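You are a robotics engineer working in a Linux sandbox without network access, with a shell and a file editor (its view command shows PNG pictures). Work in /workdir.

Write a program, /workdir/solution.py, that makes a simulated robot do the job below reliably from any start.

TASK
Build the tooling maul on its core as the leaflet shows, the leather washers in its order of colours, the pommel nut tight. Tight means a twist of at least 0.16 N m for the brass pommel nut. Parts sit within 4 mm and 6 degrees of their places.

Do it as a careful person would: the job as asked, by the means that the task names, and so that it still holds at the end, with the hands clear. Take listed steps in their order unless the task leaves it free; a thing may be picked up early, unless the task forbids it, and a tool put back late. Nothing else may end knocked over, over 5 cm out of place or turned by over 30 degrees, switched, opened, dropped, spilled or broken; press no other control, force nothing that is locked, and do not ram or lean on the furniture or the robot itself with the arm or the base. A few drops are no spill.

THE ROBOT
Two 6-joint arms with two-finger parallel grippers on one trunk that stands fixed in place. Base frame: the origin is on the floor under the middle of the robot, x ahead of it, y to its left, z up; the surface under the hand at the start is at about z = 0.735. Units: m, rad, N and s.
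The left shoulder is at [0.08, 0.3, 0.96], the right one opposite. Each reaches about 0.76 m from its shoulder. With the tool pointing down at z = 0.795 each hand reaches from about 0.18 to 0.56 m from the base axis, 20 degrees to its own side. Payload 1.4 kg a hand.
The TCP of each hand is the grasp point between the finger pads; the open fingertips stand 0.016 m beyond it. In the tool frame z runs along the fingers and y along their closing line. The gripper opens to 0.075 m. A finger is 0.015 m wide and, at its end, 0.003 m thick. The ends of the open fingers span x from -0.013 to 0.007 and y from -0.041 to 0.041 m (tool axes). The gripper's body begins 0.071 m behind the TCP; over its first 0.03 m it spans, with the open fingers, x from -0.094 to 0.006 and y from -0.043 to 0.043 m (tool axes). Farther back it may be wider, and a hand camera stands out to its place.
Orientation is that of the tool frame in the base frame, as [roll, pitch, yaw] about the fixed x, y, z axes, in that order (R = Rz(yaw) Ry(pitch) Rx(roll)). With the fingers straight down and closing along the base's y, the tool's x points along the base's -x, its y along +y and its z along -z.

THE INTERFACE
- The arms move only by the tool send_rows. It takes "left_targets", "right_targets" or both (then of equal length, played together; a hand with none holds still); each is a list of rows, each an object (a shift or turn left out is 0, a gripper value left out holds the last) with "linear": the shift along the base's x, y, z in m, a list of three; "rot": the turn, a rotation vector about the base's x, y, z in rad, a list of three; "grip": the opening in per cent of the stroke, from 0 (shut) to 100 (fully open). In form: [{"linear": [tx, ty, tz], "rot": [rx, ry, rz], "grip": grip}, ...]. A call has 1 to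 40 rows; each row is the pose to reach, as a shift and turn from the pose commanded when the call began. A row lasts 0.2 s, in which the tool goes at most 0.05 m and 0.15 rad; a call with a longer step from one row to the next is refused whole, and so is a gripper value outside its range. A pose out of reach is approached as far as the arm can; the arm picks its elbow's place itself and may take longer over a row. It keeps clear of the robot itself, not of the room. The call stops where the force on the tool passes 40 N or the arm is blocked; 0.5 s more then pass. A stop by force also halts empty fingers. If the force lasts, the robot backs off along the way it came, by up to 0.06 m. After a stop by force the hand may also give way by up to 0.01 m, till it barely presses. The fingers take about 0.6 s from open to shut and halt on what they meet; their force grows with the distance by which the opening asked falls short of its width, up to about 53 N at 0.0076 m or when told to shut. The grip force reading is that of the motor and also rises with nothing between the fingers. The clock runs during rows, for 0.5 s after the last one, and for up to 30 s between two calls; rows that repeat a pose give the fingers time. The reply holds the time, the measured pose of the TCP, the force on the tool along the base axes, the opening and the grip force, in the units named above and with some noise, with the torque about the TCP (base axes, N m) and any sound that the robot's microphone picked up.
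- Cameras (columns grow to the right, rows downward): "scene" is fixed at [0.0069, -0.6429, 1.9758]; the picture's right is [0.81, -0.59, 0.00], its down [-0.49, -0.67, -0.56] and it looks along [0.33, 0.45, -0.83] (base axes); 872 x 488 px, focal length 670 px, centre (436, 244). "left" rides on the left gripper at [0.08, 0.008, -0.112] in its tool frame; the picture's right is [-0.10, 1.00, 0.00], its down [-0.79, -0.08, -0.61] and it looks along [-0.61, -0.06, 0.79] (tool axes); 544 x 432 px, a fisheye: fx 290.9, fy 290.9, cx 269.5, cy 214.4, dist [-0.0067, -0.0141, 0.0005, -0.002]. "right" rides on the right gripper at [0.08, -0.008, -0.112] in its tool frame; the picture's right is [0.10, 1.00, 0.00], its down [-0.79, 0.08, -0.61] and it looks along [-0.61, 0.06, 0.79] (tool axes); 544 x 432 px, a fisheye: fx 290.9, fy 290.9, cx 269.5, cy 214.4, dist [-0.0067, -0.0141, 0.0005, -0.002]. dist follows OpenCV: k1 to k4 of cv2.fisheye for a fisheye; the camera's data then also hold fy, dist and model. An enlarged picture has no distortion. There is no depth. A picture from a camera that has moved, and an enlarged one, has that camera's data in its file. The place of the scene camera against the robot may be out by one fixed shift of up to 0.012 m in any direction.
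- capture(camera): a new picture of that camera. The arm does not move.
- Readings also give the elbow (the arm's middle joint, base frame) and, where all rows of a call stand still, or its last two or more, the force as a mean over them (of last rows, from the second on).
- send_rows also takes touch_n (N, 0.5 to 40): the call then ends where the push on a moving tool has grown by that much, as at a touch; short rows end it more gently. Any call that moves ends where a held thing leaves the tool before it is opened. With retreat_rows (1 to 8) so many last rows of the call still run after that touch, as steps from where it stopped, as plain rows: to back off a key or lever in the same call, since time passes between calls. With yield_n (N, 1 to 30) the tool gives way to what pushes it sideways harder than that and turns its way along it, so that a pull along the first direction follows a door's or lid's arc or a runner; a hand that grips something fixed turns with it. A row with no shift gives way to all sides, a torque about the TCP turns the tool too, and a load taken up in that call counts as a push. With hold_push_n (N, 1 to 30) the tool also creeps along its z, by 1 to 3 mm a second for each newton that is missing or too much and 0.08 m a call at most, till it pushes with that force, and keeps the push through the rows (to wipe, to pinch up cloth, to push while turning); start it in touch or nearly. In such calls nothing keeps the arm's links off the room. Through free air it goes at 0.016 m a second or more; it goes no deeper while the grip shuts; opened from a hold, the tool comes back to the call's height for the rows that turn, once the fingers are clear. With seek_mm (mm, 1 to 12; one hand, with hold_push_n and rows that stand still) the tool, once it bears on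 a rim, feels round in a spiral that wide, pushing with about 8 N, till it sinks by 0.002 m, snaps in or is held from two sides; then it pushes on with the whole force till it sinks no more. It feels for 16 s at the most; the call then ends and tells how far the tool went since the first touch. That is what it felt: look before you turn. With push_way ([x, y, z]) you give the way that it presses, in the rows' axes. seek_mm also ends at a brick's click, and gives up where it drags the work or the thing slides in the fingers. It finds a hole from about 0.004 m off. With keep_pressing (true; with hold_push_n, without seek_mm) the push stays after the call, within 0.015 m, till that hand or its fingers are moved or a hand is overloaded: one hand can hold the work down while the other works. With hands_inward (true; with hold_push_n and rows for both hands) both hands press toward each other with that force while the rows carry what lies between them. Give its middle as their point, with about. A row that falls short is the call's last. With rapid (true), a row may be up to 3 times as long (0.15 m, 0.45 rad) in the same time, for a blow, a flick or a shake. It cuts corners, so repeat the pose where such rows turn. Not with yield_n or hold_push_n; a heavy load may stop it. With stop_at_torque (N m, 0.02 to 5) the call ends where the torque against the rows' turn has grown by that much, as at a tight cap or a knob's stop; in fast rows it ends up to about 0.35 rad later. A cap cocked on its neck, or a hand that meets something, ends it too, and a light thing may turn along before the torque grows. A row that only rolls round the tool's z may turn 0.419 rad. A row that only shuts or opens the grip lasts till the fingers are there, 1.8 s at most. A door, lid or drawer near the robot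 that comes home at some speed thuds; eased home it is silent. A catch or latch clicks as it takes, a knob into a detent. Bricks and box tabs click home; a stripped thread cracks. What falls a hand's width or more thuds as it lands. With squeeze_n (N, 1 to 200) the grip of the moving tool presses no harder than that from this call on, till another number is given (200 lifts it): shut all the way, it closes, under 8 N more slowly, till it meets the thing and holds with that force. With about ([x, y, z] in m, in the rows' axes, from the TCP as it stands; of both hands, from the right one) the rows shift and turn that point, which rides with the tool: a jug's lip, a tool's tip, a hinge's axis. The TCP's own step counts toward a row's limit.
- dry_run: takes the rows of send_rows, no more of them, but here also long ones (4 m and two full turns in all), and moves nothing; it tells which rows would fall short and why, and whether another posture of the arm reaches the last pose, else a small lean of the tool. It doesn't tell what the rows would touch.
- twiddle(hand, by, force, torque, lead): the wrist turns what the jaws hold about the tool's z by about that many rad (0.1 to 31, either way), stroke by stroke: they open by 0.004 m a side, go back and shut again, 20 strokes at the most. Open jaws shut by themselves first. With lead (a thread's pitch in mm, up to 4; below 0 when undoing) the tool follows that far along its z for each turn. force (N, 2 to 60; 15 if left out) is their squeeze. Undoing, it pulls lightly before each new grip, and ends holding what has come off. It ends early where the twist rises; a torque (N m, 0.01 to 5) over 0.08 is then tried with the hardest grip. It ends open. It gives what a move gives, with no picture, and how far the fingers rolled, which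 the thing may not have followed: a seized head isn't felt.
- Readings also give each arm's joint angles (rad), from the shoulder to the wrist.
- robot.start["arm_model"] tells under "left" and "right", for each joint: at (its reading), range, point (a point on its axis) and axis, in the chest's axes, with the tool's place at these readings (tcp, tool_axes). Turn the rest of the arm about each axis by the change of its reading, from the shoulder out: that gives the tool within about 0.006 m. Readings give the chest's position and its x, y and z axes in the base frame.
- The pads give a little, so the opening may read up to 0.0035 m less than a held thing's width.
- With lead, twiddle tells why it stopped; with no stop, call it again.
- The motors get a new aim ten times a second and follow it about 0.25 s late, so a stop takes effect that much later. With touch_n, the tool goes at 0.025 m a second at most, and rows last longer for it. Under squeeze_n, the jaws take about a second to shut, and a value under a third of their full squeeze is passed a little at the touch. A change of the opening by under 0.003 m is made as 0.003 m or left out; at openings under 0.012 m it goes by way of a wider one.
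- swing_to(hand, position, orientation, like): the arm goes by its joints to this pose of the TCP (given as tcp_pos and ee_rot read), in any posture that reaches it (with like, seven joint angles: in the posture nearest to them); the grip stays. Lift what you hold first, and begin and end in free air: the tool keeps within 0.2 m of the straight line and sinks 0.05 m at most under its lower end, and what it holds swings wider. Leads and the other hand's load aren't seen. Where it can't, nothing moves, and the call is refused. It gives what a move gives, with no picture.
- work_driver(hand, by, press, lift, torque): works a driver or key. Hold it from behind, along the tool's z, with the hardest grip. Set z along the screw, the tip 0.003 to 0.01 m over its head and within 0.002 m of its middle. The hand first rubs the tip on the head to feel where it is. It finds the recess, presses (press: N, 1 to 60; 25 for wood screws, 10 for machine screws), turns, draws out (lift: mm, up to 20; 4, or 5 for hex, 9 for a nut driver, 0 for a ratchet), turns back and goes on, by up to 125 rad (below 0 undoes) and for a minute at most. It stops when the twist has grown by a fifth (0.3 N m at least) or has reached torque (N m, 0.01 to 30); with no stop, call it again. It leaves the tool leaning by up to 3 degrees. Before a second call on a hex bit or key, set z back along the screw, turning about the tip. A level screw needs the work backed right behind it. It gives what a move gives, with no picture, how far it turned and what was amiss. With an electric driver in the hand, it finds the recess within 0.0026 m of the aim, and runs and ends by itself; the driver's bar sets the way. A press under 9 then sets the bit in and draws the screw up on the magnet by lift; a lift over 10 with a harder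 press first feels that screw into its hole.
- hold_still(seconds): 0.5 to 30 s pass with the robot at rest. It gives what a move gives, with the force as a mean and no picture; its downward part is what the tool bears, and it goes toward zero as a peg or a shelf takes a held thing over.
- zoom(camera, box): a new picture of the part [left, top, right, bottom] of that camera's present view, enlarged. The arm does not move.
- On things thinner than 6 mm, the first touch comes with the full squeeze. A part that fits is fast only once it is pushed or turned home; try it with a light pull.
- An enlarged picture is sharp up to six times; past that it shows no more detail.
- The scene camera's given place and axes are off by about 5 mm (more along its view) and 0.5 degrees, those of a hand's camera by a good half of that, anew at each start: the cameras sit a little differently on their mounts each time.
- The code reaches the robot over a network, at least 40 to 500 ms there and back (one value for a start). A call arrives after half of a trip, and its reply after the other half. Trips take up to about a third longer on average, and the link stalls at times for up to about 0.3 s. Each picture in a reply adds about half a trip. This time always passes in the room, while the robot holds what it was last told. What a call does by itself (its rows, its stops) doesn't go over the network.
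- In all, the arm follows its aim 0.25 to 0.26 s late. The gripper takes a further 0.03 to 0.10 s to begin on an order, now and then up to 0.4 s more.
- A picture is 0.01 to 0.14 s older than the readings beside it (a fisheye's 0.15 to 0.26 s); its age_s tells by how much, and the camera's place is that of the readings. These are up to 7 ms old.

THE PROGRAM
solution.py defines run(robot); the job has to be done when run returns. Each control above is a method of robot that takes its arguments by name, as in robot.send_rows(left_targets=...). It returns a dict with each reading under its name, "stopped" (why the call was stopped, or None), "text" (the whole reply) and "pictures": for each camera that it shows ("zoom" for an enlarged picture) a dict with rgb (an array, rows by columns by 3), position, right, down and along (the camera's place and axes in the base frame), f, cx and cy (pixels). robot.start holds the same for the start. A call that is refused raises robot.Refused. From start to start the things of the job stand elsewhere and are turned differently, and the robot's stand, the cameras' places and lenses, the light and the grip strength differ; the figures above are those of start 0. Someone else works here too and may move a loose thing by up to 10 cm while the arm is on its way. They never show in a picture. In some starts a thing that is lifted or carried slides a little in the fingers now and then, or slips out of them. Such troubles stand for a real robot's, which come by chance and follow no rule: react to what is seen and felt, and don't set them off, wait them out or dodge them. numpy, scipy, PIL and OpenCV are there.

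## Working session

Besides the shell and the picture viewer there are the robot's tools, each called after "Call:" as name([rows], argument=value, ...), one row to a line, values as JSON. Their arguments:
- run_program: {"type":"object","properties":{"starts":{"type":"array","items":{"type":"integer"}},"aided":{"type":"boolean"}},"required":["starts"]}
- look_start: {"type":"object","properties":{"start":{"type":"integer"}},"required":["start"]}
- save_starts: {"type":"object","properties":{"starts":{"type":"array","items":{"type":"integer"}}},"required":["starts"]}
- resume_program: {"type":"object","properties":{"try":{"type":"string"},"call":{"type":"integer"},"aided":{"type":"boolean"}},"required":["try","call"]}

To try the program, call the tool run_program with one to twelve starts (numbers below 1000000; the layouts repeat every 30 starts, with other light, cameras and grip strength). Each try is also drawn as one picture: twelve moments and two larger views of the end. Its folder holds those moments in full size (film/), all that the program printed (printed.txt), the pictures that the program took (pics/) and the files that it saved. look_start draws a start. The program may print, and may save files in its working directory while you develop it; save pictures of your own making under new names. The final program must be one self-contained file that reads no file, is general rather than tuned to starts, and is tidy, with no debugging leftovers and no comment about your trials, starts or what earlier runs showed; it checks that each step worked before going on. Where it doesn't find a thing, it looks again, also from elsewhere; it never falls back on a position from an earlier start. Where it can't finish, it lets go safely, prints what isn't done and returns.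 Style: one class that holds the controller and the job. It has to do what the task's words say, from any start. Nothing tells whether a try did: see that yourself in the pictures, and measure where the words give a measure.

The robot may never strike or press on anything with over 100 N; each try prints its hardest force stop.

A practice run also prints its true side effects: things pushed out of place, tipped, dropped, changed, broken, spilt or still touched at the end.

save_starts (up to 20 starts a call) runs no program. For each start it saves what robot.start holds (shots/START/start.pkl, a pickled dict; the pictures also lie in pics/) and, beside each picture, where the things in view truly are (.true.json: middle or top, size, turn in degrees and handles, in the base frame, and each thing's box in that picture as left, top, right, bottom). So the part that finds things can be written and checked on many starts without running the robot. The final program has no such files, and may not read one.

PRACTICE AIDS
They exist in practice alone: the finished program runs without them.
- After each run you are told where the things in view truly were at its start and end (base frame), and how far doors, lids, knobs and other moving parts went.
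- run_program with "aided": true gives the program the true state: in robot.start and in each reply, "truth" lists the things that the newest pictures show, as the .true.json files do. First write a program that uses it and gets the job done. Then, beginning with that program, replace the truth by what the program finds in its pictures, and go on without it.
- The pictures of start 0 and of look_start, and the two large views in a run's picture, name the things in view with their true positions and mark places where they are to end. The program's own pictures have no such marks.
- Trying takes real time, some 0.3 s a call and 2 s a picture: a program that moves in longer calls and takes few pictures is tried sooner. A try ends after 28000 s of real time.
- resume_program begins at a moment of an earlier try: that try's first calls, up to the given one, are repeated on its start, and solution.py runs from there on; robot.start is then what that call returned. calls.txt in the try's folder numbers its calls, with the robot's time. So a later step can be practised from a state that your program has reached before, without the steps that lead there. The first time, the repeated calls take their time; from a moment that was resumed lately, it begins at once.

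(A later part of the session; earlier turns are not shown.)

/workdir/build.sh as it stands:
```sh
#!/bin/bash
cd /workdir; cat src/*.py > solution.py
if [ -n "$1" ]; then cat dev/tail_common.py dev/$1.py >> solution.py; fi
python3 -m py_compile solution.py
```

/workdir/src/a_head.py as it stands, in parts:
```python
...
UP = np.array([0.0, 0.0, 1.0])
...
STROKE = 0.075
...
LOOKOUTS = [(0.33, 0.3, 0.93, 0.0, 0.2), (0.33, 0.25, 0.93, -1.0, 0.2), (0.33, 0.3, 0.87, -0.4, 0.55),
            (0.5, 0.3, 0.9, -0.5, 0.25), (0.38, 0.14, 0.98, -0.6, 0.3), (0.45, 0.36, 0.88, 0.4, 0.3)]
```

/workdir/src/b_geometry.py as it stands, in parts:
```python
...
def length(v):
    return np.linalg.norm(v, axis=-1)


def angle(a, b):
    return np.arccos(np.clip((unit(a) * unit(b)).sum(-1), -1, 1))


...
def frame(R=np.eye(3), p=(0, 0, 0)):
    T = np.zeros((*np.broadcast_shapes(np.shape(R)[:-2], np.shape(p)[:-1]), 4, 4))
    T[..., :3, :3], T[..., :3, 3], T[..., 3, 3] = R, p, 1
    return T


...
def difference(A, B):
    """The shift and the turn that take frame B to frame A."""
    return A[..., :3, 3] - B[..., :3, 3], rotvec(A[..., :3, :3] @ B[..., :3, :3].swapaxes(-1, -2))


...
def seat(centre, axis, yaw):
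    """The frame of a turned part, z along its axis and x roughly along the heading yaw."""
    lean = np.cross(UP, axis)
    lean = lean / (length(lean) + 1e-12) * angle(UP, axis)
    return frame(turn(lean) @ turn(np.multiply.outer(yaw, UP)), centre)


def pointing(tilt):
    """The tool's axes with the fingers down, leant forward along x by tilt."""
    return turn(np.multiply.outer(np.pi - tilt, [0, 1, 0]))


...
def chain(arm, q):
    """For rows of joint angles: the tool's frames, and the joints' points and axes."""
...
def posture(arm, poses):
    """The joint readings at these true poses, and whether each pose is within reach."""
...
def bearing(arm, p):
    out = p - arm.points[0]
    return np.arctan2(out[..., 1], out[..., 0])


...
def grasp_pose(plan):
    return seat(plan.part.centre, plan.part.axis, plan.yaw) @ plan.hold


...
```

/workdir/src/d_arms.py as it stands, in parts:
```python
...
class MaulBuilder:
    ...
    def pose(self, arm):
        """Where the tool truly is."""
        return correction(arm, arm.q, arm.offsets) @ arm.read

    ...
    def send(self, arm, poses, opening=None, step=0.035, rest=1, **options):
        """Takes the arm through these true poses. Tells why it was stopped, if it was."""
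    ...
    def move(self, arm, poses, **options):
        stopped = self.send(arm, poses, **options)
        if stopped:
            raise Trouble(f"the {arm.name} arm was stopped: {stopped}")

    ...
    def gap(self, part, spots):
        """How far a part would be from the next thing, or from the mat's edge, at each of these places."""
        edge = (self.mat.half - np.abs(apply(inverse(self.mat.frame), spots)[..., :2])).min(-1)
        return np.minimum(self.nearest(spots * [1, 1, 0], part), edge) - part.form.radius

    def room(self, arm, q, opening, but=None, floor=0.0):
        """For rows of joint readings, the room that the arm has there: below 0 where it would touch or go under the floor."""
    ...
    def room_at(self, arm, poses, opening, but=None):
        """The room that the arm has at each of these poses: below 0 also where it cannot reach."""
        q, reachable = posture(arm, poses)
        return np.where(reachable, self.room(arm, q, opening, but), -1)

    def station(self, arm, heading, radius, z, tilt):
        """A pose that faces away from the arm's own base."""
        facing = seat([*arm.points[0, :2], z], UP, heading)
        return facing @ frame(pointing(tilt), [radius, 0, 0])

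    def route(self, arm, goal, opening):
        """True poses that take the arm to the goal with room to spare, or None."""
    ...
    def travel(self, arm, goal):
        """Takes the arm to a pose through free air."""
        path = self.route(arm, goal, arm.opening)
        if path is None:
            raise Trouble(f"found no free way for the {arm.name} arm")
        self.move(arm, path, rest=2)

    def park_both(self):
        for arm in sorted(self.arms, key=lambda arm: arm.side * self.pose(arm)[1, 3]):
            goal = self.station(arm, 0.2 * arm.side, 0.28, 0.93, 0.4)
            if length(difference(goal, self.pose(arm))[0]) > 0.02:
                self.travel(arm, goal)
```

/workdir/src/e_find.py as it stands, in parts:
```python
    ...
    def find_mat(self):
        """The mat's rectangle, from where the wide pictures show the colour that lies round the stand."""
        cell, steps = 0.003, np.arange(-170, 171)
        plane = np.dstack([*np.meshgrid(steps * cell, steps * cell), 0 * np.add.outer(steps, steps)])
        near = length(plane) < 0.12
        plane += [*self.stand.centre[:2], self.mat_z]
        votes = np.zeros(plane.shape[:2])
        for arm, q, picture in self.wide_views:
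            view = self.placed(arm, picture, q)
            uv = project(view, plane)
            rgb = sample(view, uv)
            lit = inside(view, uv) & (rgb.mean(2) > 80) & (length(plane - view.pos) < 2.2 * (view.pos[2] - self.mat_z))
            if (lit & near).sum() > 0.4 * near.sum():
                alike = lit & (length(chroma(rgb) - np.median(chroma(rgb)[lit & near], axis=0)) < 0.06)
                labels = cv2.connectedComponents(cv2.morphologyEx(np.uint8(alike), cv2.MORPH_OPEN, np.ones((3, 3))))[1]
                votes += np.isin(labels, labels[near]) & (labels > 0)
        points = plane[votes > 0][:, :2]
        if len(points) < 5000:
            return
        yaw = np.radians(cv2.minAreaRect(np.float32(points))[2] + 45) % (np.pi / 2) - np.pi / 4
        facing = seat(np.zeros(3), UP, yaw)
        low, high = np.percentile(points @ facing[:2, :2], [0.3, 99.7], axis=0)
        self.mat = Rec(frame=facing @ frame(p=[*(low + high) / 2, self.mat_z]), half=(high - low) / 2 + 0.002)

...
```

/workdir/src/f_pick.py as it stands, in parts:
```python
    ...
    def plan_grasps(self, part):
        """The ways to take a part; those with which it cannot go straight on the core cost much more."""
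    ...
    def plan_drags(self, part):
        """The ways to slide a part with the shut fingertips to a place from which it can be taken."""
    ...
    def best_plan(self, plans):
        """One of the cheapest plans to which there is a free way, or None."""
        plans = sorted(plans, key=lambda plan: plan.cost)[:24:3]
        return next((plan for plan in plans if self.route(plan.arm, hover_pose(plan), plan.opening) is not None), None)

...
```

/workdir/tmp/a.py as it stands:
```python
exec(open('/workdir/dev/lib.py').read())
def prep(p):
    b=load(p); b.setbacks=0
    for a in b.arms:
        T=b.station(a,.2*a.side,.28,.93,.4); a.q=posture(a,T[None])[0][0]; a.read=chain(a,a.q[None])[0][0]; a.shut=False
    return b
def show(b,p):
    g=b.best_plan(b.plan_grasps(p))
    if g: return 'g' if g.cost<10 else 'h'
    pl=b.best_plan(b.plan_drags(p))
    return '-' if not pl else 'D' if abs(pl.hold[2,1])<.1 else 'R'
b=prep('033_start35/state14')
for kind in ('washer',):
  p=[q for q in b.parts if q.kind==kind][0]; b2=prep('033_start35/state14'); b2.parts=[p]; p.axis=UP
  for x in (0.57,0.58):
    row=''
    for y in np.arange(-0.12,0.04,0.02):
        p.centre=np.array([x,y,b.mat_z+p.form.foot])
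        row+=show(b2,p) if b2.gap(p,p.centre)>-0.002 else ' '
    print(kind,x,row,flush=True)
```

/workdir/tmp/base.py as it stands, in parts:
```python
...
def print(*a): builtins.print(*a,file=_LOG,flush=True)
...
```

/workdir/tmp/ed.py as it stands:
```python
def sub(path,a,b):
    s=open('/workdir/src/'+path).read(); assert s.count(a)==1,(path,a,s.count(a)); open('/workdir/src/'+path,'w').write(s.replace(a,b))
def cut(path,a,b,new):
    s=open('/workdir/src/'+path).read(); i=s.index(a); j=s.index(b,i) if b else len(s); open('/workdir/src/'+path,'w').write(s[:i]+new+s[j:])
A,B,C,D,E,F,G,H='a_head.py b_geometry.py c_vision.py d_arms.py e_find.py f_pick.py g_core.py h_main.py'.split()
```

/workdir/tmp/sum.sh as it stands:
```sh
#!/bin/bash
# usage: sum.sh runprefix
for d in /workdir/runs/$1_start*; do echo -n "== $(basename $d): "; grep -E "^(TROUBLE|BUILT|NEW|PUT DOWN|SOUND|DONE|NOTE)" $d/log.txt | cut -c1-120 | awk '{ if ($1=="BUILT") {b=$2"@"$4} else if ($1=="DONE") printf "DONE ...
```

View /workdir/tmp/v.png

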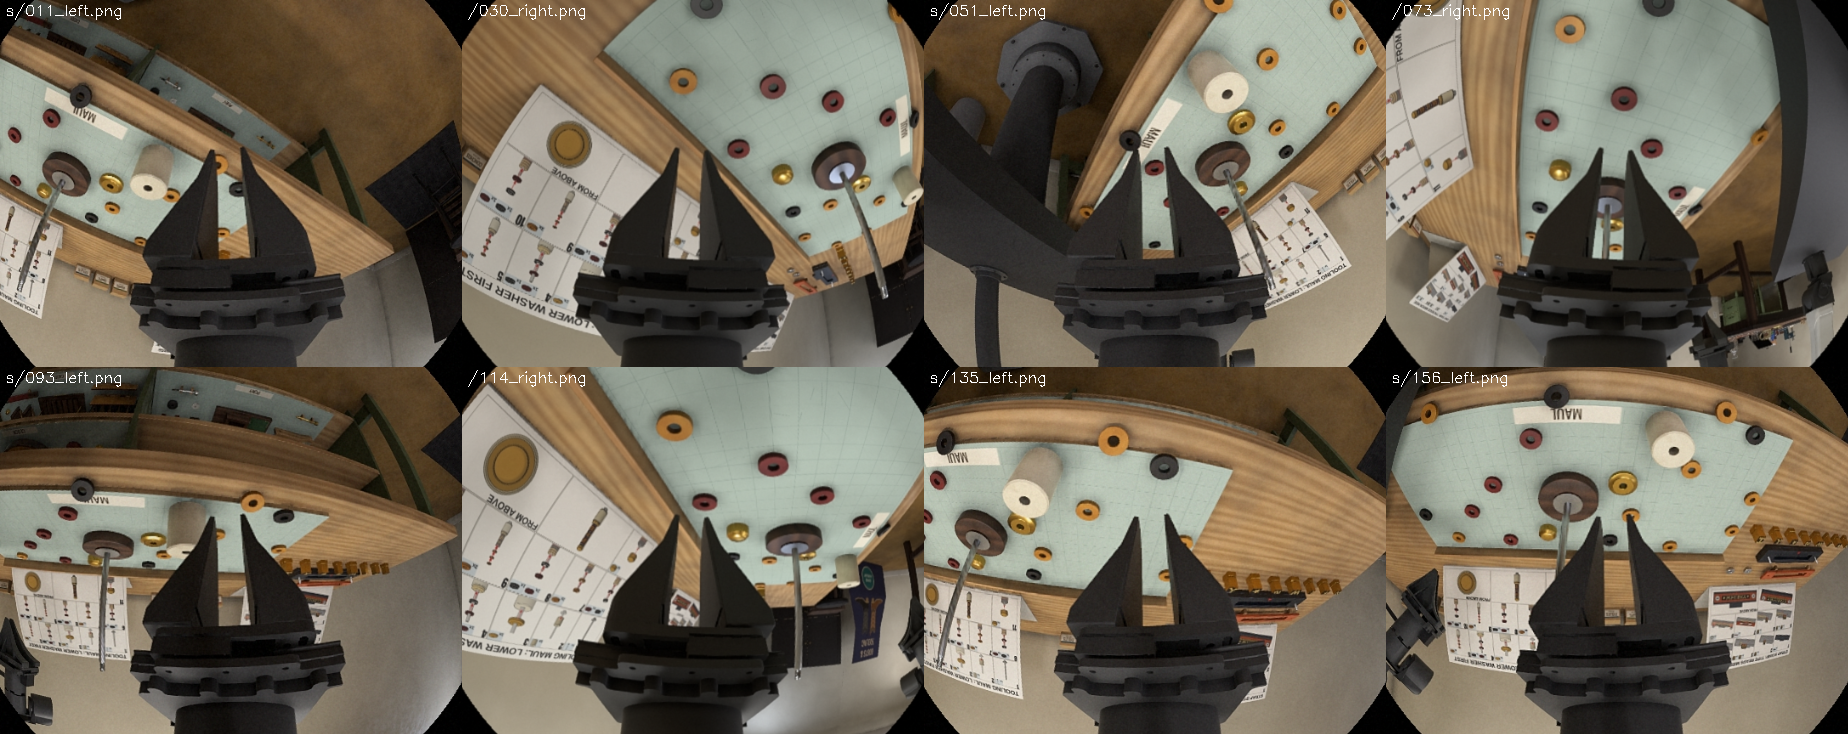

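```bash
cd /workdir && cat > tmp/e.py <<'E'
exec(open('/workdir/tmp/ed.py').read())
cut(E,"        yaw = np.radians(cv2.minAreaRect","        low, high = np.percentile",'''        _, sides, degrees = cv2.minAreaRect(np.float32(points))
        facing = seat(np.zeros(3), UP, np.radians((degrees + 90 * np.argmin(sides) + 90) % 180 - 90))
''')
sub(E,"The mat's rectangle, from where the wide pictures show the colour that lies round the stand.","The mat's rectangle, x along its short side, from where the wide pictures show the colour round the stand.")
sub(E,"self.move(arm, path, rest=2)","self.send(arm, path, rest=2)")
sub(A,"(0.45, 0.36, 0.88, 0.4, 0.3)]","(0.45, 0.36, 0.88, 0.4, 0.3), (0.28, 0.24, 0.9, -0.5, -0.1)]")
cut(D,"    def park_both",None,'''    def park_both(self):
        """Draws both arms in, each as far to its own side as there is room."""
        for arm in sorted(self.arms, key=lambda arm: arm.side * self.pose(arm)[1, 3]):
            goals = np.array([self.station(arm, yaw * arm.side, 0.28, 0.93, 0.4) for yaw in (0.2, 0, -0.2, -0.4)])
            goal = goals[np.minimum(self.room_at(arm, goals, STROKE), 0.015).argmax()]
            if length(difference(goal, self.pose(arm))[0]) > 0.02:
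                self.travel(arm, goal)

''')
E
python3 tmp/e.py; cat > tmp/b.py <<'E'
exec(open('/workdir/tmp/a.py').read().split("b=prep")[0])
b=prep('036_start54/state0'); print(np.degrees(np.arctan2(b.mat.frame[1,0],b.mat.frame[0,0])),b.mat.half)
for arm in b.arms:
    goals = np.array([b.station(arm, yaw * arm.side, 0.28, 0.93, 0.4) for yaw in (0.2, 0, -0.2, -0.4)]); r=b.room_at(arm, goals, STROKE); print(r)
    arm.q=posture(arm,goals[np.minimum(r,.015).argmax()][None])[0][0]; arm.read=chain(arm,arm.q[None])[0][0]
    print([b.route(arm,seat([x, arm.side * y, z], UP, arm.side * yaw) @ frame(pointing(tilt)),.015) is not None for x,y,z,yaw,tilt in LOOKOUTS])
b.parts.append(Rec(**{**vars(b.parts[3]),'centre':np.array([.26,-.295,.748])}))
for p in b.parts:
    g=b.best_plan(b.plan_grasps(p)); d=None if g else b.best_plan(b.plan_drags(p)); pl=g or d
    print(p.name,p.centre,'g' if g else 'D' if d else '-',pl and (pl.arm.name,np.degrees([pl.yaw-bearing(pl.arm,p.centre),angle(pl.hold[:3,2],-UP),pl.hold[2,1]]).round(),round(pl.cost,2),posture(pl.arm,grasp_pose(pl)[None])[0][0,2].round(2),getattr(pl,'way','')))
E
python3 tmp/b.py
```

```text
-45.00000000000001 [0.1728 0.3679]
[0.1346 0.1354 0.1346 0.1326]
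[True, True, True, True, True, True, True]
[-0.0185  0.0173  0.0641  0.1198]
[True, True, True, False, True, False, True]
guard [0.5051 0.0566 0.7494] g ('left', array([-10.,  45.,   0.]), np.float64(0.96), np.float64(1.95), '')
tan [ 0.1817 -0.0539  0.7475] D ('left', array([-70.,  45., -34.]), np.float64(3.52), np.float64(2.22), array([0.05  , 0.    , 0.0002]))
tan [0.4924 0.2571 0.7448] g ('left', array([20., 40.,  0.]), np.float64(0.96), np.float64(2.44), '')
burgundy [ 0.3495 -0.1042  0.748 ] g ('right', array([ 0., 45.,  0.]), np.float64(0.51), np.float64(2.65), '')
tan [ 0.358  -0.31    0.7471] g ('right', array([-10.,  45.,   0.]), np.float64(0.5), np.float64(2.85), '')
burgundy [ 0.458  -0.2183  0.7473] g ('right', array([ 0., 45.,  0.]), np.float64(0.6), np.float64(2.41), '')
nut [ 0.4968 -0.1329  0.7568] g ('right', array([ 0., 45.,  0.]), np.float64(0.78), np.float64(2.12), '')
head [0.4627 0.1665 0.7768] g ('left', array([ 0., 60.,  0.]), np.float64(0.64), np.float64(2.55), '')
tan [0.5516 0.1611 0.7486] g ('left', array([-10.,  35.,   0.]), np.float64(1.17), np.float64(1.72), '')
burgundy [0.3458 0.0155 0.7485] g ('left', array([ 0., 45.,  0.]), np.float64(0.56), np.float64(2.43), '')
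burgundy [ 0.348  -0.1984  0.7476] g ('right', array([10., 45.,  0.]), np.float64(0.5), np.float64(2.82), '')
black [ 0.608  -0.0607  0.7469] g ('right', array([-10.,  40.,   0.]), np.float64(1.01), np.float64(1.25), '')
black [0.5526 0.2847 0.7478] g ('left', array([ 0., 45.,  0.]), np.float64(0.66), np.float64(2.04), '')
black [0.3293 0.09   0.7466] g ('right', array([ 0., 45.,  0.]), np.float64(0.7), np.float64(1.97), '')
tan [0.5764 0.0185 0.7475] g ('left', array([ 0., 45.,  0.]), np.float64(0.75), np.float64(1.5), '')
tan [0.6901 0.2336 0.7473] g ('left', array([ 0., 45.,  0.]), np.float64(0.8), np.float64(1.19), '')
tan [0.7617 0.1629 0.7469] D ('left', array([-10.,  55.,  39.]), np.float64(2.55), np.float64(0.89), array([-0.0433,  0.025 ,  0.0008]))
tan [0.7145 0.0238 0.7471] D ('left', array([  0.,  55., -39.]), np.float64(2.53), np.float64(0.87), array([-0.025 ,  0.0433,  0.0006]))
burgundy [ 0.26  -0.295  0.748] g ('right', array([-70.,  45.,   0.]), np.float64(1.91), np.float64(2.66), '')
```

```bash
cd /workdir && ./build.sh t_all; grep -B12 -A12 "TROUBLE the right arm was stopped" runs/036_start44/log.txt | cut -c1-170
```

```text
PICK head [0.6391 0.0814 0.7761] right [ 0. 60.  0.] 1.0305 
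  send 237 r [ 0.3335 -0.3554  0.9298] err [-1.   0.1 -0.2] [-0.   0.1 -0.3] F [ 3.9 -0.1  1.5] M [-0.02, -0.02, 0.0] w 0.075 t 197.6 
  send 238 r [0.5916 0.05   0.8589] err [-1.3 -1.  -0. ] [-0.   0.4 -0.1] F [-4.6 -2.8  2.1] M [0.0, 0.1, 0.01] w 0.075 t 202.4 
fit 0 head OK [0.6408 0.0813 0.7807] 0.79 z3.9 t0.7 [0.08 0.16] True
  send 242 r [0.6367 0.079  0.8654] err [0.5 0.8 2. ] [ 0.3 -0.2 -0.2] F [-5.9 -3.5  0.1] M [0.07, -0.02, 0.01] w 0.075 t 205.6 
  send 243 r [0.6356 0.0779 0.8108] err [-0.7 -0.2  0.3] [-0.1  0.4 -0.2] F [-3.8 -2.2  2.9] M [-0.04, 0.04, -0.03] w 0.075 t 208.9 
again 1 head [0.6413 0.0811 0.7806] d [ 0.5 -0.2 -0.1] 0.2 tilt 0.5 0.65
  send 245 r [0.6365 0.0779 0.7988] err [-0.3 -0.2  0.5] [ 0.1  0.1 -0.3] F [-5.5 -3.4  1.6] M [0.0, 0.03, -0.01] w 0.075 t 211.4 
again 2 head [0.6411 0.0807 0.7809] d [-0.2 -0.4  0.3] 0.0 tilt 0.4 0.59
hold error [0.073  0.1518 0.2564] [0.1413 0.0522 0.0001]
  send 247 r [0.6365 0.078  0.7992] err [-0.2 -0.1  0.9] [ 0.1  0.2 -0. ] F [-2.3 -1.1  2. ] M [-0.02, 0.04, -0.04] w 0.0536 t 213.5 
  send 248 r [0.6365 0.0778 0.8432] err [0. 0. 0.] [0. 0. 0.] F [1.2 1.  1.1] M [-0.01, 0.01, 0.02] w 0.0139 t 216.0 stopped in row 7 (right hand): the held thing left th
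TROUBLE the right arm was stopped: stopped in row 7 (right hand): the held thing left the tool; the commanded pose is now the measured one
  send 249 l [0.3341 0.3563 0.9282] err [-0.4  0.2 -0.9] [0.1 0.1 0.1] F [ 0.6 -0.6  0.9] M [-0.03, 0.04, 0.02] w 0.0151 t 217.7 
  send 250 r [0.6364 0.078  0.8432] err [ 0. -0.  0.] [-0. -0. -0.] F [ 0.5 -0.4 -0.5] M [0.0, 0.02, -0.01] w 0.0 t 219.3 
  send 251 l [0.3308 0.3002 0.9293] err [ 0.8  0.2 -0.7] [-0.  -0.3  0.4] F [-5.   0.1 -2.2] M [-0.02, -0.05, -0.02] w 0.0151 t 221.4 
fit 3 head OK [0.6359 0.0791 0.7747] 0.67 z-2.2 t0.2 [0.08 0.15] True
NEW head [0.6359 0.0791 0.7747]
  send 259 r [ 0.3361 -0.3558  0.9297] err [ 1.6 -0.3 -0.3] [ 0.1 -0.1  0.1] F [ 2.7  0.9 -0.7] M [-0.02, -0.01, -0.02] w 0.0 t 231.5 
  send 260 l [0.3336 0.356  0.9291] err [-0.9  0.3 -0.9] [0.  0.1 0.5] F [3.1 0.  0.8] M [0.02, 0.05, 0.02] w 0.0151 t 233.5 
PICK head [0.6359 0.0791 0.7747] right [ 0. 60.  0.] 1.0224 
  send 261 r [ 0.3346 -0.3559  0.9295] err [ 0.1 -0.4 -0.5] [ 0.1 -0.1  0. ] F [2.7 0.2 1.3] M [0.04, 0.0, 0.02] w 0.075 t 235.2 
  send 262 r [0.5882 0.0474 0.8568] err [-1.7 -1.1 -0.7] [-0.1  0.4  0.1] F [-4.6 -3.1  0.7] M [-0.06, 0.04, 0.02] w 0.075 t 240.0 
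fit 4 head OK [0.6373 0.0786 0.7806] 0.75 z3.7 t0.7 [0.08 0.16] True
  send 267 r [0.6332 0.0758 0.8649] err [0.5 0.5 1.7] [ 0.3 -0.1  0.1] F [-7.5 -5.   0. ] M [0.06, -0.05, 0.0] w 0.075 t 243.8 
```

Call:
run_program(starts=[54,46,47,48,49,50,51,52])

```text
start 54: the program ran to its end; ended at 1376 s after 929 calls; force stops 0; side effects: none; picture: runs/037_start54/film.png
truly, at the start (base frame, m): cream maul head middle [0.461, 0.167, 0.777], turned 61.0 degrees; brass guard middle [0.504, 0.057, 0.75], turned -45.0 degrees; black leather washer middle [0.551, 0.285, 0.748], turned -6.0 degrees; burgundy leather washer middle [0.346, 0.015, 0.748], turned 73.0 degrees; tan leather washer middle [0.576, 0.019, 0.748], turned 61.0 degrees; tan leather washer middle [0.359, -0.31, 0.748], turned -124.0 degrees; tan leather washer middle [0.491, 0.257, 0.745], turned 99.0 degrees; burgundy leather washer middle [0.349, -0.199, 0.748], turned -39.0 degrees; black leather washer middle [0.608, -0.061, 0.748], turned -135.0 degrees; tan leather washer middle [0.761, 0.164, 0.748], turned -16.0 degrees; tan leather washer middle [0.715, 0.025, 0.748], turned 89.0 degrees; black leather washer middle [0.26, -0.295, 0.748], turned 26.0 degrees; burgundy leather washer middle [0.349, -0.105, 0.748], turned -157.0 degrees; tan leather washer middle [0.551, 0.162, 0.748], turned -149.0 degrees; tan leather washer middle [0.181, -0.054, 0.745], turned 75.0 degrees; tan leather washer middle [0.689, 0.234, 0.748], turned 168.0 degrees
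truly, at the end (base frame, m): cream maul head middle [0.465, -0.031, 0.801], turned 41.0 degrees; brass guard middle [0.465, -0.031, 0.84], turned -36.0 degrees; black leather washer middle [0.465, -0.03, 0.85], turned -42.0 degrees; burgundy leather washer middle [0.465, -0.03, 0.929], turned 75.0 degrees; tan leather washer middle [0.465, -0.03, 0.874], turned 53.0 degrees; tan leather washer middle [0.464, -0.03, 0.913], turned -32.0 degrees; tan leather washer middle [0.465, -0.03, 0.905], turned 49.0 degrees; burgundy leather washer middle [0.464, -0.031, 0.858], turned -32.0 degrees; black leather washer middle [0.465, -0.03, 0.921], turned -129.0 degrees; tan leather washer middle [0.464, -0.03, 0.945], turned -46.0 degrees; tan leather washer middle [0.465, -0.03, 0.937], turned 76.0 degrees; black leather washer middle [0.465, -0.03, 0.969], turned 129.0 degrees; burgundy leather washer middle [0.464, -0.03, 0.889], turned -156.0 degrees; tan leather washer middle [0.464, -0.031, 0.866], turned 167.0 degrees; tan leather washer middle [0.465, -0.03, 0.953], turned 141.0 degrees; tan leather washer middle [0.465, -0.03, 0.881], turned 137.0 degrees

start 46: the program ran to its end; ended at 1304 s after 910 calls; force stops 0; side effects: none; picture: runs/037_start46/film.png
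truly, at the start (base frame, m): cream maul head middle [0.616, 0.03, 0.777], turned 127.0 degrees; brass guard middle [0.56, -0.131, 0.75], turned -179.0 degrees; black leather washer middle [0.622, 0.312, 0.748], turned 45.0 degrees; burgundy leather washer middle [0.396, 0.113, 0.748], turned -4.0 degrees; tan leather washer middle [0.426, 0.385, 0.748], turned 2.0 degrees; tan leather washer middle [0.382, -0.183, 0.748], turned -8.0 degrees; tan leather washer middle [0.373, 0.288, 0.748], turned -111.0 degrees; burgundy leather washer middle [0.452, 0.114, 0.748], turned 174.0 degrees; black leather washer middle [0.501, 0.18, 0.748], turned -113.0 degrees; tan leather washer middle [0.338, 0.365, 0.748], turned 14.0 degrees; tan leather washer middle [0.501, 0.351, 0.748], turned -158.0 degrees; black leather washer middle [0.403, -0.243, 0.748], turned -52.0 degrees; burgundy leather washer middle [0.595, -0.298, 0.748], turned -166.0 degrees; tan leather washer middle [0.34, 0.186, 0.748], turned 177.0 degrees; tan leather washer middle [0.338, 0.047, 0.748], turned 36.0 degrees; tan leather washer middle [0.609, 0.395, 0.748], turned 46.0 degrees
truly, at the end (base frame, m): cream maul head middle [0.5, 0.056, 0.801], turned 125.0 degrees; brass guard middle [0.5, 0.056, 0.84], turned -141.0 degrees; black leather washer middle [0.5, 0.056, 0.969], turned 13.0 degrees; burgundy leather washer middle [0.501, 0.057, 0.858], turned -8.0 degrees; tan leather washer middle [0.5, 0.057, 0.881], turned -43.0 degrees; tan leather washer middle [0.5, 0.056, 0.937], turned 15.0 degrees; tan leather washer middle [0.5, 0.057, 0.866], turned -163.0 degrees; burgundy leather washer middle [0.501, 0.057, 0.929], turned 171.0 degrees; black leather washer middle [0.5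, 0.056, 0.897], turned -128.0 degrees; tan leather washer middle [0.5, 0.057, 0.913], turned -54.0 degrees; tan leather washer middle [0.5, 0.057, 0.945], turned 166.0 degrees; black leather washer middle [0.5, 0.056, 0.85], turned -28.0 degrees; burgundy leather washer middle [0.5, 0.057, 0.961], turned -119.0 degrees; tan leather washer middle [0.5, 0.057, 0.874], turned 173.0 degrees; tan leather washer middle [0.5, 0.056, 0.905], turned 48.0 degrees; tan leather washer middle [0.501, 0.057, 0.953], turned 5.0 degrees

start 47: the program ran to its end; ended at 1081 s after 782 calls; force stops 0; side effects: none; picture: runs/037_start47/film.png
truly, at the start (base frame, m): cream maul head middle [0.5, 0.228, 0.777], turned -64.0 degrees; brass guard middle [0.625, -0.004, 0.75], turned 96.0 degrees; black leather washer middle [0.441, 0.446, 0.748], turned 104.0 degrees; burgundy leather washer middle [0.455, -0.221, 0.748], turned -111.0 degrees; tan leather washer middle [0.372, 0.277, 0.748], turned -13.0 degrees; tan leather washer middle [0.337, -0.001, 0.748], turned -170.0 degrees; tan leather washer middle [0.53, 0.46, 0.748], turned 119.0 degrees; burgundy leather washer middle [0.327, -0.066, 0.748], turned 179.0 degrees; black leather washer middle [0.566, 0.034, 0.748], turned 165.0 degrees; tan leather washer middle [0.313, 0.251, 0.744], turned 81.0 degrees; tan leather washer middle [0.386, 0.16, 0.748], turned -133.0 degrees; black leather washer middle [0.515, -0.188, 0.748], turned -116.0 degrees; burgundy leather washer middle [0.415, -0.162, 0.748], turned -40.0 degrees; tan leather washer middle [0.625, 0.386, 0.748], turned -97.0 degrees; tan leather washer middle [0.336, -0.149, 0.748], turned 72.0 degrees; tan leather washer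 middle [0.441, 0.354, 0.748], turned 99.0 degrees
truly, at the end (base frame, m): cream maul head middle [0.5, 0.107, 0.801], turned -86.0 degrees; brass guard middle [0.5, 0.107, 0.84], turned 81.0 degrees; black leather washer middle [0.5, 0.107, 0.85], turned 59.0 degrees; burgundy leather washer middle [0.5, 0.107, 0.961], turned -95.0 degrees; tan leather washer middle [0.5, 0.107, 0.866], turned -33.0 degrees; tan leather washer middle [0.5, 0.107, 0.905], turned -138.0 degrees; tan leather washer middle [0.5, 0.107, 0.937], turned 66.0 degrees; burgundy leather washer middle [0.5, 0.108, 0.858], turned -135.0 degrees; black leather washer middle [0.5, 0.107, 0.921], turned 134.0 degrees; tan leather washer middle [0.5, 0.107, 0.953], turned 135.0 degrees; tan leather washer middle [0.5, 0.107, 0.874], turned -136.0 degrees; black leather washer middle [0.515, -0.188, 0.748], turned -116.0 degrees; burgundy leather washer middle [0.5, 0.107, 0.889], turned -11.0 degrees; tan leather washer middle [0.5, 0.107, 0.945], turned -137.0 degrees; tan leather washer middle [0.5, 0.107, 0.913], turned 107.0 degrees; tan leather washer middle [0.5, 0.107, 0.881], turned 67.0 degrees
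FAILED 17 <run_path>.Trouble: cannot get at the black

start 48: the program ran to its end; ended at 1442 s after 1126 calls; force stops 0; side effects: none; picture: runs/037_start48/film.png
truly, at the start (base frame, m): cream maul head middle [0.584, 0.247, 0.777], turned 153.0 degrees; brass guard middle [0.688, -0.189, 0.75], turned -167.0 degrees; black leather washer middle [0.437, -0.114, 0.748], turned 103.0 degrees; burgundy leather washer middle [0.391, -0.206, 0.748], turned -142.0 degrees; tan leather washer middle [0.494, 0.243, 0.748], turned -169.0 degrees; tan leather washer middle [0.637, 0.072, 0.748], turned -110.0 degrees; tan leather washer middle [0.629, 0.342, 0.748], turned -77.0 degrees; burgundy leather washer middle [0.381, -0.057, 0.748], turned 67.0 degrees; black leather washer middle [0.373, 0.021, 0.747], turned 32.0 degrees; tan leather washer middle [0.437, 0.326, 0.748], turned 69.0 degrees; tan leather washer middle [0.675, 0.228, 0.748], turned -171.0 degrees; black leather washer middle [0.447, -0.327, 0.748], turned -9.0 degrees; burgundy leather washer middle [0.458, -0.242, 0.748], turned 132.0 degrees; tan leather washer middle [0.491, 0.328, 0.748], turned 5.0 degrees; tan leather washer middle [0.49, -0.046, 0.748], turned 117.0 degrees; tan leather washer middle [0.631, 0.013, 0.748], turned -72.0 degrees
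truly, at the end (base frame, m): cream maul head middle [0.55, 0.007, 0.801], turned 130.0 degrees; brass guard middle [0.55, 0.006, 0.84], turned -142.0 degrees; black leather washer middle [0.55, 0.006, 0.897], turned 101.0 degrees; burgundy leather washer middle [0.55, 0.007, 0.858], turned -122.0 degrees; tan leather washer middle [0.551, 0.007, 0.881], turned 174.0 degrees; tan leather washer middle [0.55, 0.007, 0.937], turned -116.0 degrees; tan leather washer middle [0.55, 0.007, 0.913], turned -109.0 degrees; burgundy leather washer middle [0.55, 0.007, 0.929], turned 58.0 degrees; black leather washer middle [0.55, 0.007, 0.969], turned 128.0 degrees; tan leather washer middle [0.55, 0.006, 0.866], turned 36.0 degrees; tan leather washer middle [0.55, 0.007, 0.953], turned 168.0 degrees; black leather washer middle [0.55, 0.007, 0.85], turned 29.0 degrees; burgundy leather washer middle [0.55, 0.007, 0.889], turned 159.0 degrees; tan leather washer middle [0.55, 0.007, 0.874], turned -27.0 degrees; tan leather washer middle [0.55, 0.007, 0.905], turned 121.0 degrees; tan leather washer middle [0.55, 0.007, 0.945], turned -51.0 degrees

start 49: the program ran to its end; ended at 1657 s after 985 calls; force stops 1, the hardest at 40 N; side effects: none; picture: runs/037_start49/film.png
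truly, at the start (base frame, m): cream maul head middle [0.587, 0.131, 0.777], turned -33.0 degrees; brass guard middle [0.423, -0.398, 0.75], turned 62.0 degrees; black leather washer middle [0.475, -0.155, 0.748], turned -117.0 degrees; burgundy leather washer middle [0.333, -0.31, 0.748], turned 117.0 degrees; tan leather washer middle [0.37, 0.299, 0.748], turned 162.0 degrees; tan leather washer middle [0.603, -0.065, 0.748], turned 118.0 degrees; tan leather washer middle [0.617, 0.246, 0.748], turned -70.0 degrees; burgundy leather washer middle [0.51, 0.035, 0.748], turned -145.0 degrees; black leather washer middle [0.318, 0.072, 0.745], turned 48.0 degrees; tan leather washer middle [0.427, 0.28, 0.748], turned 25.0 degrees; tan leather washer middle [0.32, 0.148, 0.746], turned 18.0 degrees; black leather washer middle [0.328, -0.189, 0.748], turned -24.0 degrees; burgundy leather washer middle [0.644, -0.127, 0.748], turned 107.0 degrees; tan leather washer middle [0.379, 0.001, 0.748], turned -82.0 degrees; tan leather washer middle [0.322, 0.001, 0.747], turned -77.0 degrees; tan leather washer middle [0.542, -0.106, 0.748], turned 86.0 degrees
truly, at the end (base frame, m): cream maul head middle [0.5, -0.043, 0.801], turned -54.0 degrees; brass guard middle [0.5, -0.043, 0.84], turned 126.0 degrees; black leather washer middle [0.5, -0.043, 0.921], turned -105.0 degrees; burgundy leather washer middle [0.5, -0.043, 0.889], turned 177.0 degrees; tan leather washer middle [0.5, -0.042, 0.866], turned 121.0 degrees; tan leather washer middle [0.5, -0.043, 0.945], turned 98.0 degrees; tan leather washer middle [0.5, -0.043, 0.881], turned -105.0 degrees; burgundy leather washer middle [0.5, -0.043, 0.961], turned -105.0 degrees; black leather washer middle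 [0.5, -0.043, 0.969], turned 11.0 degrees; tan leather washer middle [0.5, -0.043, 0.874], turned -19.0 degrees; tan leather washer middle [0.5, -0.043, 0.913], turned -37.0 degrees; black leather washer middle [0.5, -0.043, 0.897], turned -37.0 degrees; burgundy leather washer middle [0.5, -0.043, 0.929], turned 120.0 degrees; tan leather washer middle [0.5, -0.043, 0.905], turned -105.0 degrees; tan leather washer middle [0.5, -0.043, 0.937], turned -127.0 degrees; tan leather washer middle [0.5, -0.043, 0.953], turned 34.0 degrees

start 50: the program ran to its end; ended at 1619 s after 969 calls; force stops 0; side effects: none; picture: runs/037_start50/film.png
truly, at the start (base frame, m): cream maul head middle [0.594, 0.191, 0.777], turned 20.0 degrees; brass guard middle [0.531, -0.254, 0.75], turned 138.0 degrees; black leather washer middle [0.379, 0.23, 0.748], turned 148.0 degrees; burgundy leather washer middle [0.552, -0.034, 0.748], turned -147.0 degrees; tan leather washer middle [0.524, 0.409, 0.748], turned -128.0 degrees; tan leather washer middle [0.578, 0.125, 0.748], turned -173.0 degrees; tan leather washer middle [0.522, 0.479, 0.747], turned -32.0 degrees; burgundy leather washer middle [0.644, 0.12, 0.748], turned 97.0 degrees; black leather washer middle [0.37, 0.058, 0.748], turned 39.0 degrees; tan leather washer middle [0.581, 0.421, 0.748], turned 5.0 degrees; tan leather washer middle [0.575, 0.344, 0.748], turned -104.0 degrees; black leather washer middle [0.323, -0.048, 0.747], turned 126.0 degrees; burgundy leather washer middle [0.532, -0.139, 0.748], turned 174.0 degrees; tan leather washer middle [0.434, 0.466, 0.748], turned -157.0 degrees; tan leather washer middle [0.477, -0.017, 0.748], turned 169.0 degrees; tan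 leather washer middle [0.336, 0.294, 0.748], turned 117.0 degrees
truly, at the end (base frame, m): cream maul head middle [0.5, 0.107, 0.801], turned 11.0 degrees; brass guard middle [0.5, 0.107, 0.84], turned -157.0 degrees; black leather washer middle [0.501, 0.107, 0.85], turned 138.0 degrees; burgundy leather washer middle [0.5, 0.107, 0.889], turned -134.0 degrees; tan leather washer middle [0.501, 0.107, 0.866], turned -162.0 degrees; tan leather washer middle [0.501, 0.107, 0.953], turned -167.0 degrees; tan leather washer middle [0.5, 0.107, 0.945], turned -132.0 degrees; burgundy leather washer middle [0.5, 0.107, 0.961], turned 89.0 degrees; black leather washer middle [0.501, 0.107, 0.921], turned 45.0 degrees; tan leather washer middle [0.501, 0.107, 0.881], turned -30.0 degrees; tan leather washer middle [0.501, 0.107, 0.905], turned -134.0 degrees; black leather washer middle [0.5, 0.107, 0.969], turned 179.0 degrees; burgundy leather washer middle [0.501, 0.107, 0.929], turned -166.0 degrees; tan leather washer middle [0.501, 0.107, 0.874], turned 148.0 degrees; tan leather washer middle [0.501, 0.107, 0.913], turned -167.0 degrees; tan leather washer middle [0.501, 0.107, 0.937], turned 126.0 degrees

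start 51: the program ran to its end; ended at 1554 s after 949 calls; force stops 0; side effects: none; picture: runs/037_start51/film.png
truly, at the start (base frame, m): cream maul head middle [0.451, 0.244, 0.777], turned -174.0 degrees; brass guard middle [0.623, -0.118, 0.75], turned 93.0 degrees; black leather washer middle [0.351, 0.098, 0.748], turned -138.0 degrees; burgundy leather washer middle [0.438, -0.259, 0.748], turned 173.0 degrees; tan leather washer middle [0.629, -0.026, 0.748], turned -63.0 degrees; tan leather washer middle [0.473, 0.133, 0.748], turned 123.0 degrees; tan leather washer middle [0.548, -0.062, 0.748], turned 41.0 degrees; burgundy leather washer middle [0.387, -0.324, 0.748], turned -174.0 degrees; black leather washer middle [0.354, 0.293, 0.748], turned -28.0 degrees; tan leather washer middle [0.644, 0.327, 0.748], turned 30.0 degrees; tan leather washer middle [0.562, 0.282, 0.748], turned 127.0 degrees; black leather washer middle [0.358, -0.149, 0.748], turned 64.0 degrees; burgundy leather washer middle [0.581, 0.047, 0.748], turned -106.0 degrees; tan leather washer middle [0.433, 0.332, 0.748], turned -138.0 degrees; tan leather washer middle [0.443, -0.329, 0.748], turned -178.0 degrees; tan leather washer middle [0.534, 0.38, 0.747], turned -109.0 degrees
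truly, at the end (base frame, m): cream maul head middle [0.5, 0.007, 0.801], turned 171.0 degrees; brass guard middle [0.5, 0.006, 0.84], turned 109.0 degrees; black leather washer middle [0.5, 0.007, 0.897], turned -147.0 degrees; burgundy leather washer middle [0.5, 0.006, 0.889], turned -169.0 degrees; tan leather washer middle [0.5, 0.007, 0.937], turned -55.0 degrees; tan leather washer middle [0.5, 0.007, 0.881], turned 111.0 degrees; tan leather washer middle [0.5, 0.007, 0.945], turned 10.0 degrees; burgundy leather washer middle [0.501, 0.007, 0.858], turned -156.0 degrees; black leather washer middle [0.5, 0.007, 0.921], turned -57.0 degrees; tan leather washer middle [0.5, 0.007, 0.913], turned -12.0 degrees; tan leather washer middle [0.5, 0.007, 0.905], turned 94.0 degrees; black leather washer middle [0.5, 0.006, 0.85], turned 70.0 degrees; burgundy leather washer middle [0.5, 0.007, 0.961], turned -73.0 degrees; tan leather washer middle [0.5, 0.007, 0.866], turned 170.0 degrees; tan leather washer middle [0.5, 0.007, 0.874], turned -140.0 degrees; tan leather washer middle [0.5, 0.007, 0.953], turned 146.0 degrees

start 52: the program ran to its end; ended at 1397 s after 977 calls; force stops 0; side effects: none; picture: runs/037_start52/film.png
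truly, at the start (base frame, m): cream maul head middle [0.358, 0.215, 0.774], turned -78.0 degrees; brass guard middle [0.496, -0.134, 0.75], turned -73.0 degrees; black leather washer middle [0.542, 0.39, 0.748], turned 115.0 degrees; burgundy leather washer middle [0.508, -0.279, 0.748], turned 163.0 degrees; tan leather washer middle [0.444, 0.115, 0.748], turned 83.0 degrees; tan leather washer middle [0.397, -0.06, 0.748], turned -46.0 degrees; tan leather washer middle [0.636, -0.006, 0.748], turned -48.0 degrees; burgundy leather washer middle [0.668, -0.21, 0.748], turned 101.0 degrees; black leather washer middle [0.677, 0.13, 0.748], turned 127.0 degrees; tan leather washer middle [0.592, 0.144, 0.748], turned 26.0 degrees; tan leather washer middle [0.53, -0.015, 0.748], turned -34.0 degrees; black leather washer middle [0.47, -0.218, 0.748], turned 17.0 degrees; burgundy leather washer middle [0.462, -0.031, 0.748], turned 81.0 degrees; tan leather washer middle [0.472, 0.223, 0.748], turned 7.0 degrees; tan leather washer middle [0.437, -0.28, 0.748], turned 63.0 degrees; tan leather washer middle [0.676, 0.357, 0.748], turned -124.0 degrees
truly, at the end (base frame, m): cream maul head middle [0.55, 0.057, 0.801], turned -121.0 degrees; brass guard middle [0.55, 0.057, 0.84], turned -54.0 degrees; black leather washer middle [0.55, 0.057, 0.85], turned 78.0 degrees; burgundy leather washer middle [0.55, 0.057, 0.929], turned -165.0 degrees; tan leather washer middle [0.55, 0.057, 0.874], turned 62.0 degrees; tan leather washer middle [0.55, 0.057, 0.881], turned -28.0 degrees; tan leather washer middle [0.55, 0.057, 0.945], turned -94.0 degrees; burgundy leather washer middle [0.55, 0.057, 0.961], turned 123.0 degrees; black leather washer middle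 [0.55, 0.057, 0.921], turned 130.0 degrees; tan leather washer middle [0.55, 0.057, 0.913], turned 40.0 degrees; tan leather washer middle [0.55, 0.057, 0.953], turned -96.0 degrees; black leather washer middle [0.55, 0.057, 0.897], turned 43.0 degrees; burgundy leather washer middle [0.55, 0.057, 0.889], turned 83.0 degrees; tan leather washer middle [0.55, 0.057, 0.866], turned -4.0 degrees; tan leather washer middle [0.55, 0.057, 0.937], turned 96.0 degrees; tan leather washer middle [0.55, 0.057, 0.905], turned -157.0 degrees
```

```bash
cd /workdir; tmp/sum.sh 037
```

```text
== 037_start46: DONE@910 last 19@909
== 037_start47: 
  [after 11@580] TROUBLE there is no room to reach the black as planned 
  [after 17@767] TROUBLE cannot get at the black 
  [after 17@767] TROUBLE cannot get at the black 
  [after 17@767] TROUBLE cannot get at the black 
  [after 17@767] TROUBLE cannot get at the black 
  [after 17@767] TROUBLE cannot get at the black 
  [after 17@767] TROUBLE cannot get at the black 
  [after 17@767] TROUBLE cannot get at the black 
  [after 17@767] TROUBLE cannot get at the black  last 17@767
== 037_start48: 
  [after 15@826] NEW tan [0.674  0.2263 0.7469] 
  [after 17@900] PUT DOWN [0.4173 0.0344 0.7625] 0 DONE@1126 last 19@1125
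== 037_start49: 
  [after 7@465] TROUBLE the right arm was stopped: stopped in row 5 (right hand): the held thing left the tool; the commanded pose is no 
  [after 7@465] NEW burgundy [ 0.3384 -0.3053  0.748 ] 
  [after 13@664] TROUBLE the right arm was stopped: stopped in row 6 (right hand): the force on the tool passed its limit at 40 N (the re DONE@985 last 19@984
== 037_start50: 
  [after 1@306] PUT DOWN [ 0.5887 -0.1153  0.7613] 0 
  [after 15@698] TROUBLE there is no room to reach the tan as planned 
  [after 15@698] TROUBLE there is no room to reach the tan as planned 
  [after 15@698] PUT DOWN [0.5974 0.169  0.7623] 0 
  [after 18@818] TROUBLE the right arm was stopped: stopped in row 6 (right hand): the held thing left the tool; the commanded pose is no DONE@969 last 19@968
== 037_start51: 
  [after ] TROUBLE the head is no longer where it was 
  [after ] NEW head [0.4965 0.2892 0.776 ] 
  [after 16@702] TROUBLE the left arm was stopped: stopped in row 5 (left hand): the held thing left the tool; the commanded pose is now  
  [after 16@702] NEW burgundy [0.5688 0.0448 0.7465] 
  [after 18@797] NOTE pull 0.0025 DONE@949 last 19@948
== 037_start52: 
  [after 5@403] TROUBLE lost sight of the tan 
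  [after 5@403] TROUBLE the tan is no longer where it was 
  [after 5@403] NEW tan [0.4471 0.0438 0.7476] 
  [after 16@729] PUT DOWN [ 0.5997 -0.0853  0.762 ] 0 
  [after 17@774] PUT DOWN [ 0.537  -0.146   0.7623] 0 DONE@977 last 19@976
== 037_start54: 
  [after 4@338] TROUBLE lost sight of the tan 
  [after 4@338] TROUBLE the tan is no longer where it was 
  [after 4@338] NEW tan [ 0.301  -0.3191  0.7476] 
  [after 18@785] NOTE pull 0.002 DONE@929 last 19@928
```

```bash
cd /workdir && echo "--47"; grep -B5 -A1 "no room" runs/037_start47/log.txt | cut -c1-150; echo "--49"; grep -B9 -A6 "passed its limit" runs/037_start49/log.txt | head -17| cut -c1-165; echo "--50"; grep -B4 "no room" runs/037_start50/log.txt | cut -c1-130 | grep -v send; cat > tmp/b.py <<'E'
exec(open('/workdir/tmp/a.py').read().split("b=prep")[0])
b=prep('037_start47/end'); print(b.mat.half,b.mat.frame[:2,3])
for p in b.parts:
    g=b.plan_grasps(p); d=b.plan_drags(p)
    print(p.name,p.centre,len(g),len(d),b.best_plan(g) is not None,b.gap(p,p.centre))
    for pl in sorted(g,key=lambda x:x.cost)[:24:3]: print(pl.arm.name,np.degrees([pl.yaw-bearing(pl.arm,p.centre),angle(pl.hold[:3,2],-UP)]).round(),round(pl.cost,2))
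E
python3 tmp/b.py
```

```text
--47
  send 581 l [0.3361 0.3565 0.9302] err [ 1.6  1.  -0.1] [ 0.2 -0.4  0.1] F [3.  1.1 0.9] M [-0.01, -0.04, 0.01] w 0.0475 t 729.2 
PICK black [ 0.515  -0.1878  0.7476] left [ 0. 50.  0.] 1.5031 
  send 582 l [0.336  0.3565 0.93  ] err [ 1.5  1.  -0.2] [ 0.2 -0.4  0.1] F [ 3.2  0.3 -0.6] M [0.0, -0.04, 0.04] w 0.0475 t 730.8 
  send 583 l [ 0.5092 -0.1808  0.8267] err [-0.1  0.7  0.8] [ 0.2 -0.1 -0.2] F [ 2.5 -1.9  0.5] M [0.06, 0.06, -0.01] w 0.0475 t 737.7 
fit 110 black OK [ 0.5111 -0.189   0.737 ] 0.62 z-10.9 t1.2 [0.17 0.15] True
TROUBLE there is no room to reach the black as planned
  send 587 l [ 0.5094 -0.1811  0.8264] err [ 0.2 -0.3 -0.3] [0.1 0.1 0. ] F [ 3.2 -2.9 -0.9] M [0.02, -0.03, -0.03] w 0.0475 t 740.5 
--49
BUILT 13 call 664 cpu 99
  send 665 r [ 0.3352 -0.3559  0.9322] err [ 0.7 -0.1  2.2] [-0.1 -0.2 -0.2] F [ 2.5 -1.2  1.1] M [-0.05, -0.04, -0.04] w 0.0479 t 986.6 
PICK tan [0.3208 0.001  0.7476] right [30. 45.  0.] 1.0024 
  send 666 r [ 0.3351 -0.3559  0.9321] err [ 0.6 -0.1  2.1] [-0.1 -0.2 -0.2] F [ 2.5 -0.5  0.7] M [-0.02, -0.05, -0.01] w 0.0479 t 988.5 
  send 667 r [0.2797 0.0009 0.8152] err [-0.6 -0.   0.2] [-0.1  0.6 -0.1] F [0.6 0.1 2.6] M [-0.02, 0.05, 0.02] w 0.0479 t 995.2 
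fit 137 tan OK [0.321  0.0042 0.7498] 0.74 z2.1 t30.3 [0.44 0.81] True
  send 675 r [ 0.3055 -0.0025  0.7716] err [-1.4 -0.6  0. ] [-0.2  0.3 -0.3] F [-1.4 -0.7  2.7] M [-0.09, 0.05, -0.02] w 0.0479 t 1002.8 
  send 676 r [ 0.3067 -0.0025  0.771 ] err [-1.5 -1.2 -0.6] [-0.2  0.3 -0.4] F [-1.  -1.3  3.3] M [-0.06, 0.05, -0.04] w 0.0479 t 1005.4 
again 138 tan [0.3222 0.0034 0.7498] d [ 1.3 -0.9 -0. ] 0.1 tilt 30.4 0.73
  send 678 r [ 0.3122 -0.0027  0.7659] err [0. 0. 0.] [0. 0. 0.] F [-0.8 -0.1  1.1] M [-0.06, 0.05, -0.02] w 0.0477 t 1007.8 stopped in row 6 (right hand): the force
TROUBLE the right arm was stopped: stopped in row 6 (right hand): the force on the tool passed its limit at 40 N (the readings are from after the stop); the commande
  send 679 l [0.3359 0.3564 0.9292] err [ 0.3  0.2 -0.3] [ 0.1 -0.2  0.1] F [1.8 0.5 0.6] M [-0.01, 0.03, 0.02] w 0.0471 t 1009.4 
  send 680 r [ 0.3122 -0.0027  0.7659] err [0. 0. 0.] [0. 0. 0.] F [-0.2 -0.6  0.9] M [-0.01, -0.01, -0.03] w 0.0479 t 1011.0 
  send 681 r [0.28   0.0042 0.8251] err [ 0.2 -0.5  0.1] [ 0.1 -0.3  0.1] F [ 2.1  0.3 -2.9] M [0.06, -0.03, 0.05] w 0.0479 t 1013.0 
  send 682 r [ 0.335  -0.3575  0.9273] err [ 0.5 -1.7 -2.7] [-0.2  0.2  0.2] F [-0.3 -0.9 -2.2] M [0.0, -0.04, 0.05] w 0.0479 t 1019.6 
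PICK tan [0.3222 0.0034 0.7498] right [30. 45.  0.] 0.939 
  send 683 r [ 0.3351 -0.3575  0.9274] err [ 0.6 -1.7 -2.6] [-0.2  0.1  0.2] F [-0.7 -0.3 -1.5] M [-0.01, 0.0, 0.03] w 0.0479 t 1021.6 
--50
PICK tan [0.5785 0.1256 0.7475] left [-80.  45.   0.] 5.1935 
fit 157 tan OK [0.5877 0.1214 0.7541] 0.75 z6.4 t0.5 [0.41 0.86] True
TROUBLE there is no room to reach the tan as planned
--
PICK tan [0.5877 0.1214 0.7541] left [-50.  40.   0.] 2.1402 
fit 158 tan OK [0.5788 0.1224 0.75  ] 0.76 z2.3 t0.3 [0.42 0.86] True
TROUBLE there is no room to reach the tan as planned
[0.173  0.3695] [0.497  0.1086]
black [ 0.5111 -0.189   0.737 ] 0 0 False 0.05514311743494936
nut [0.5969 0.1147 0.7565] 15 6 True 0.026201375781580345
left [-30.  35.] 1.78
left [-40.  50.] 1.93
left [-40.  35.] 2.05
left [-50.  40.] 2.31
left [-30.  45.] 3.13
```

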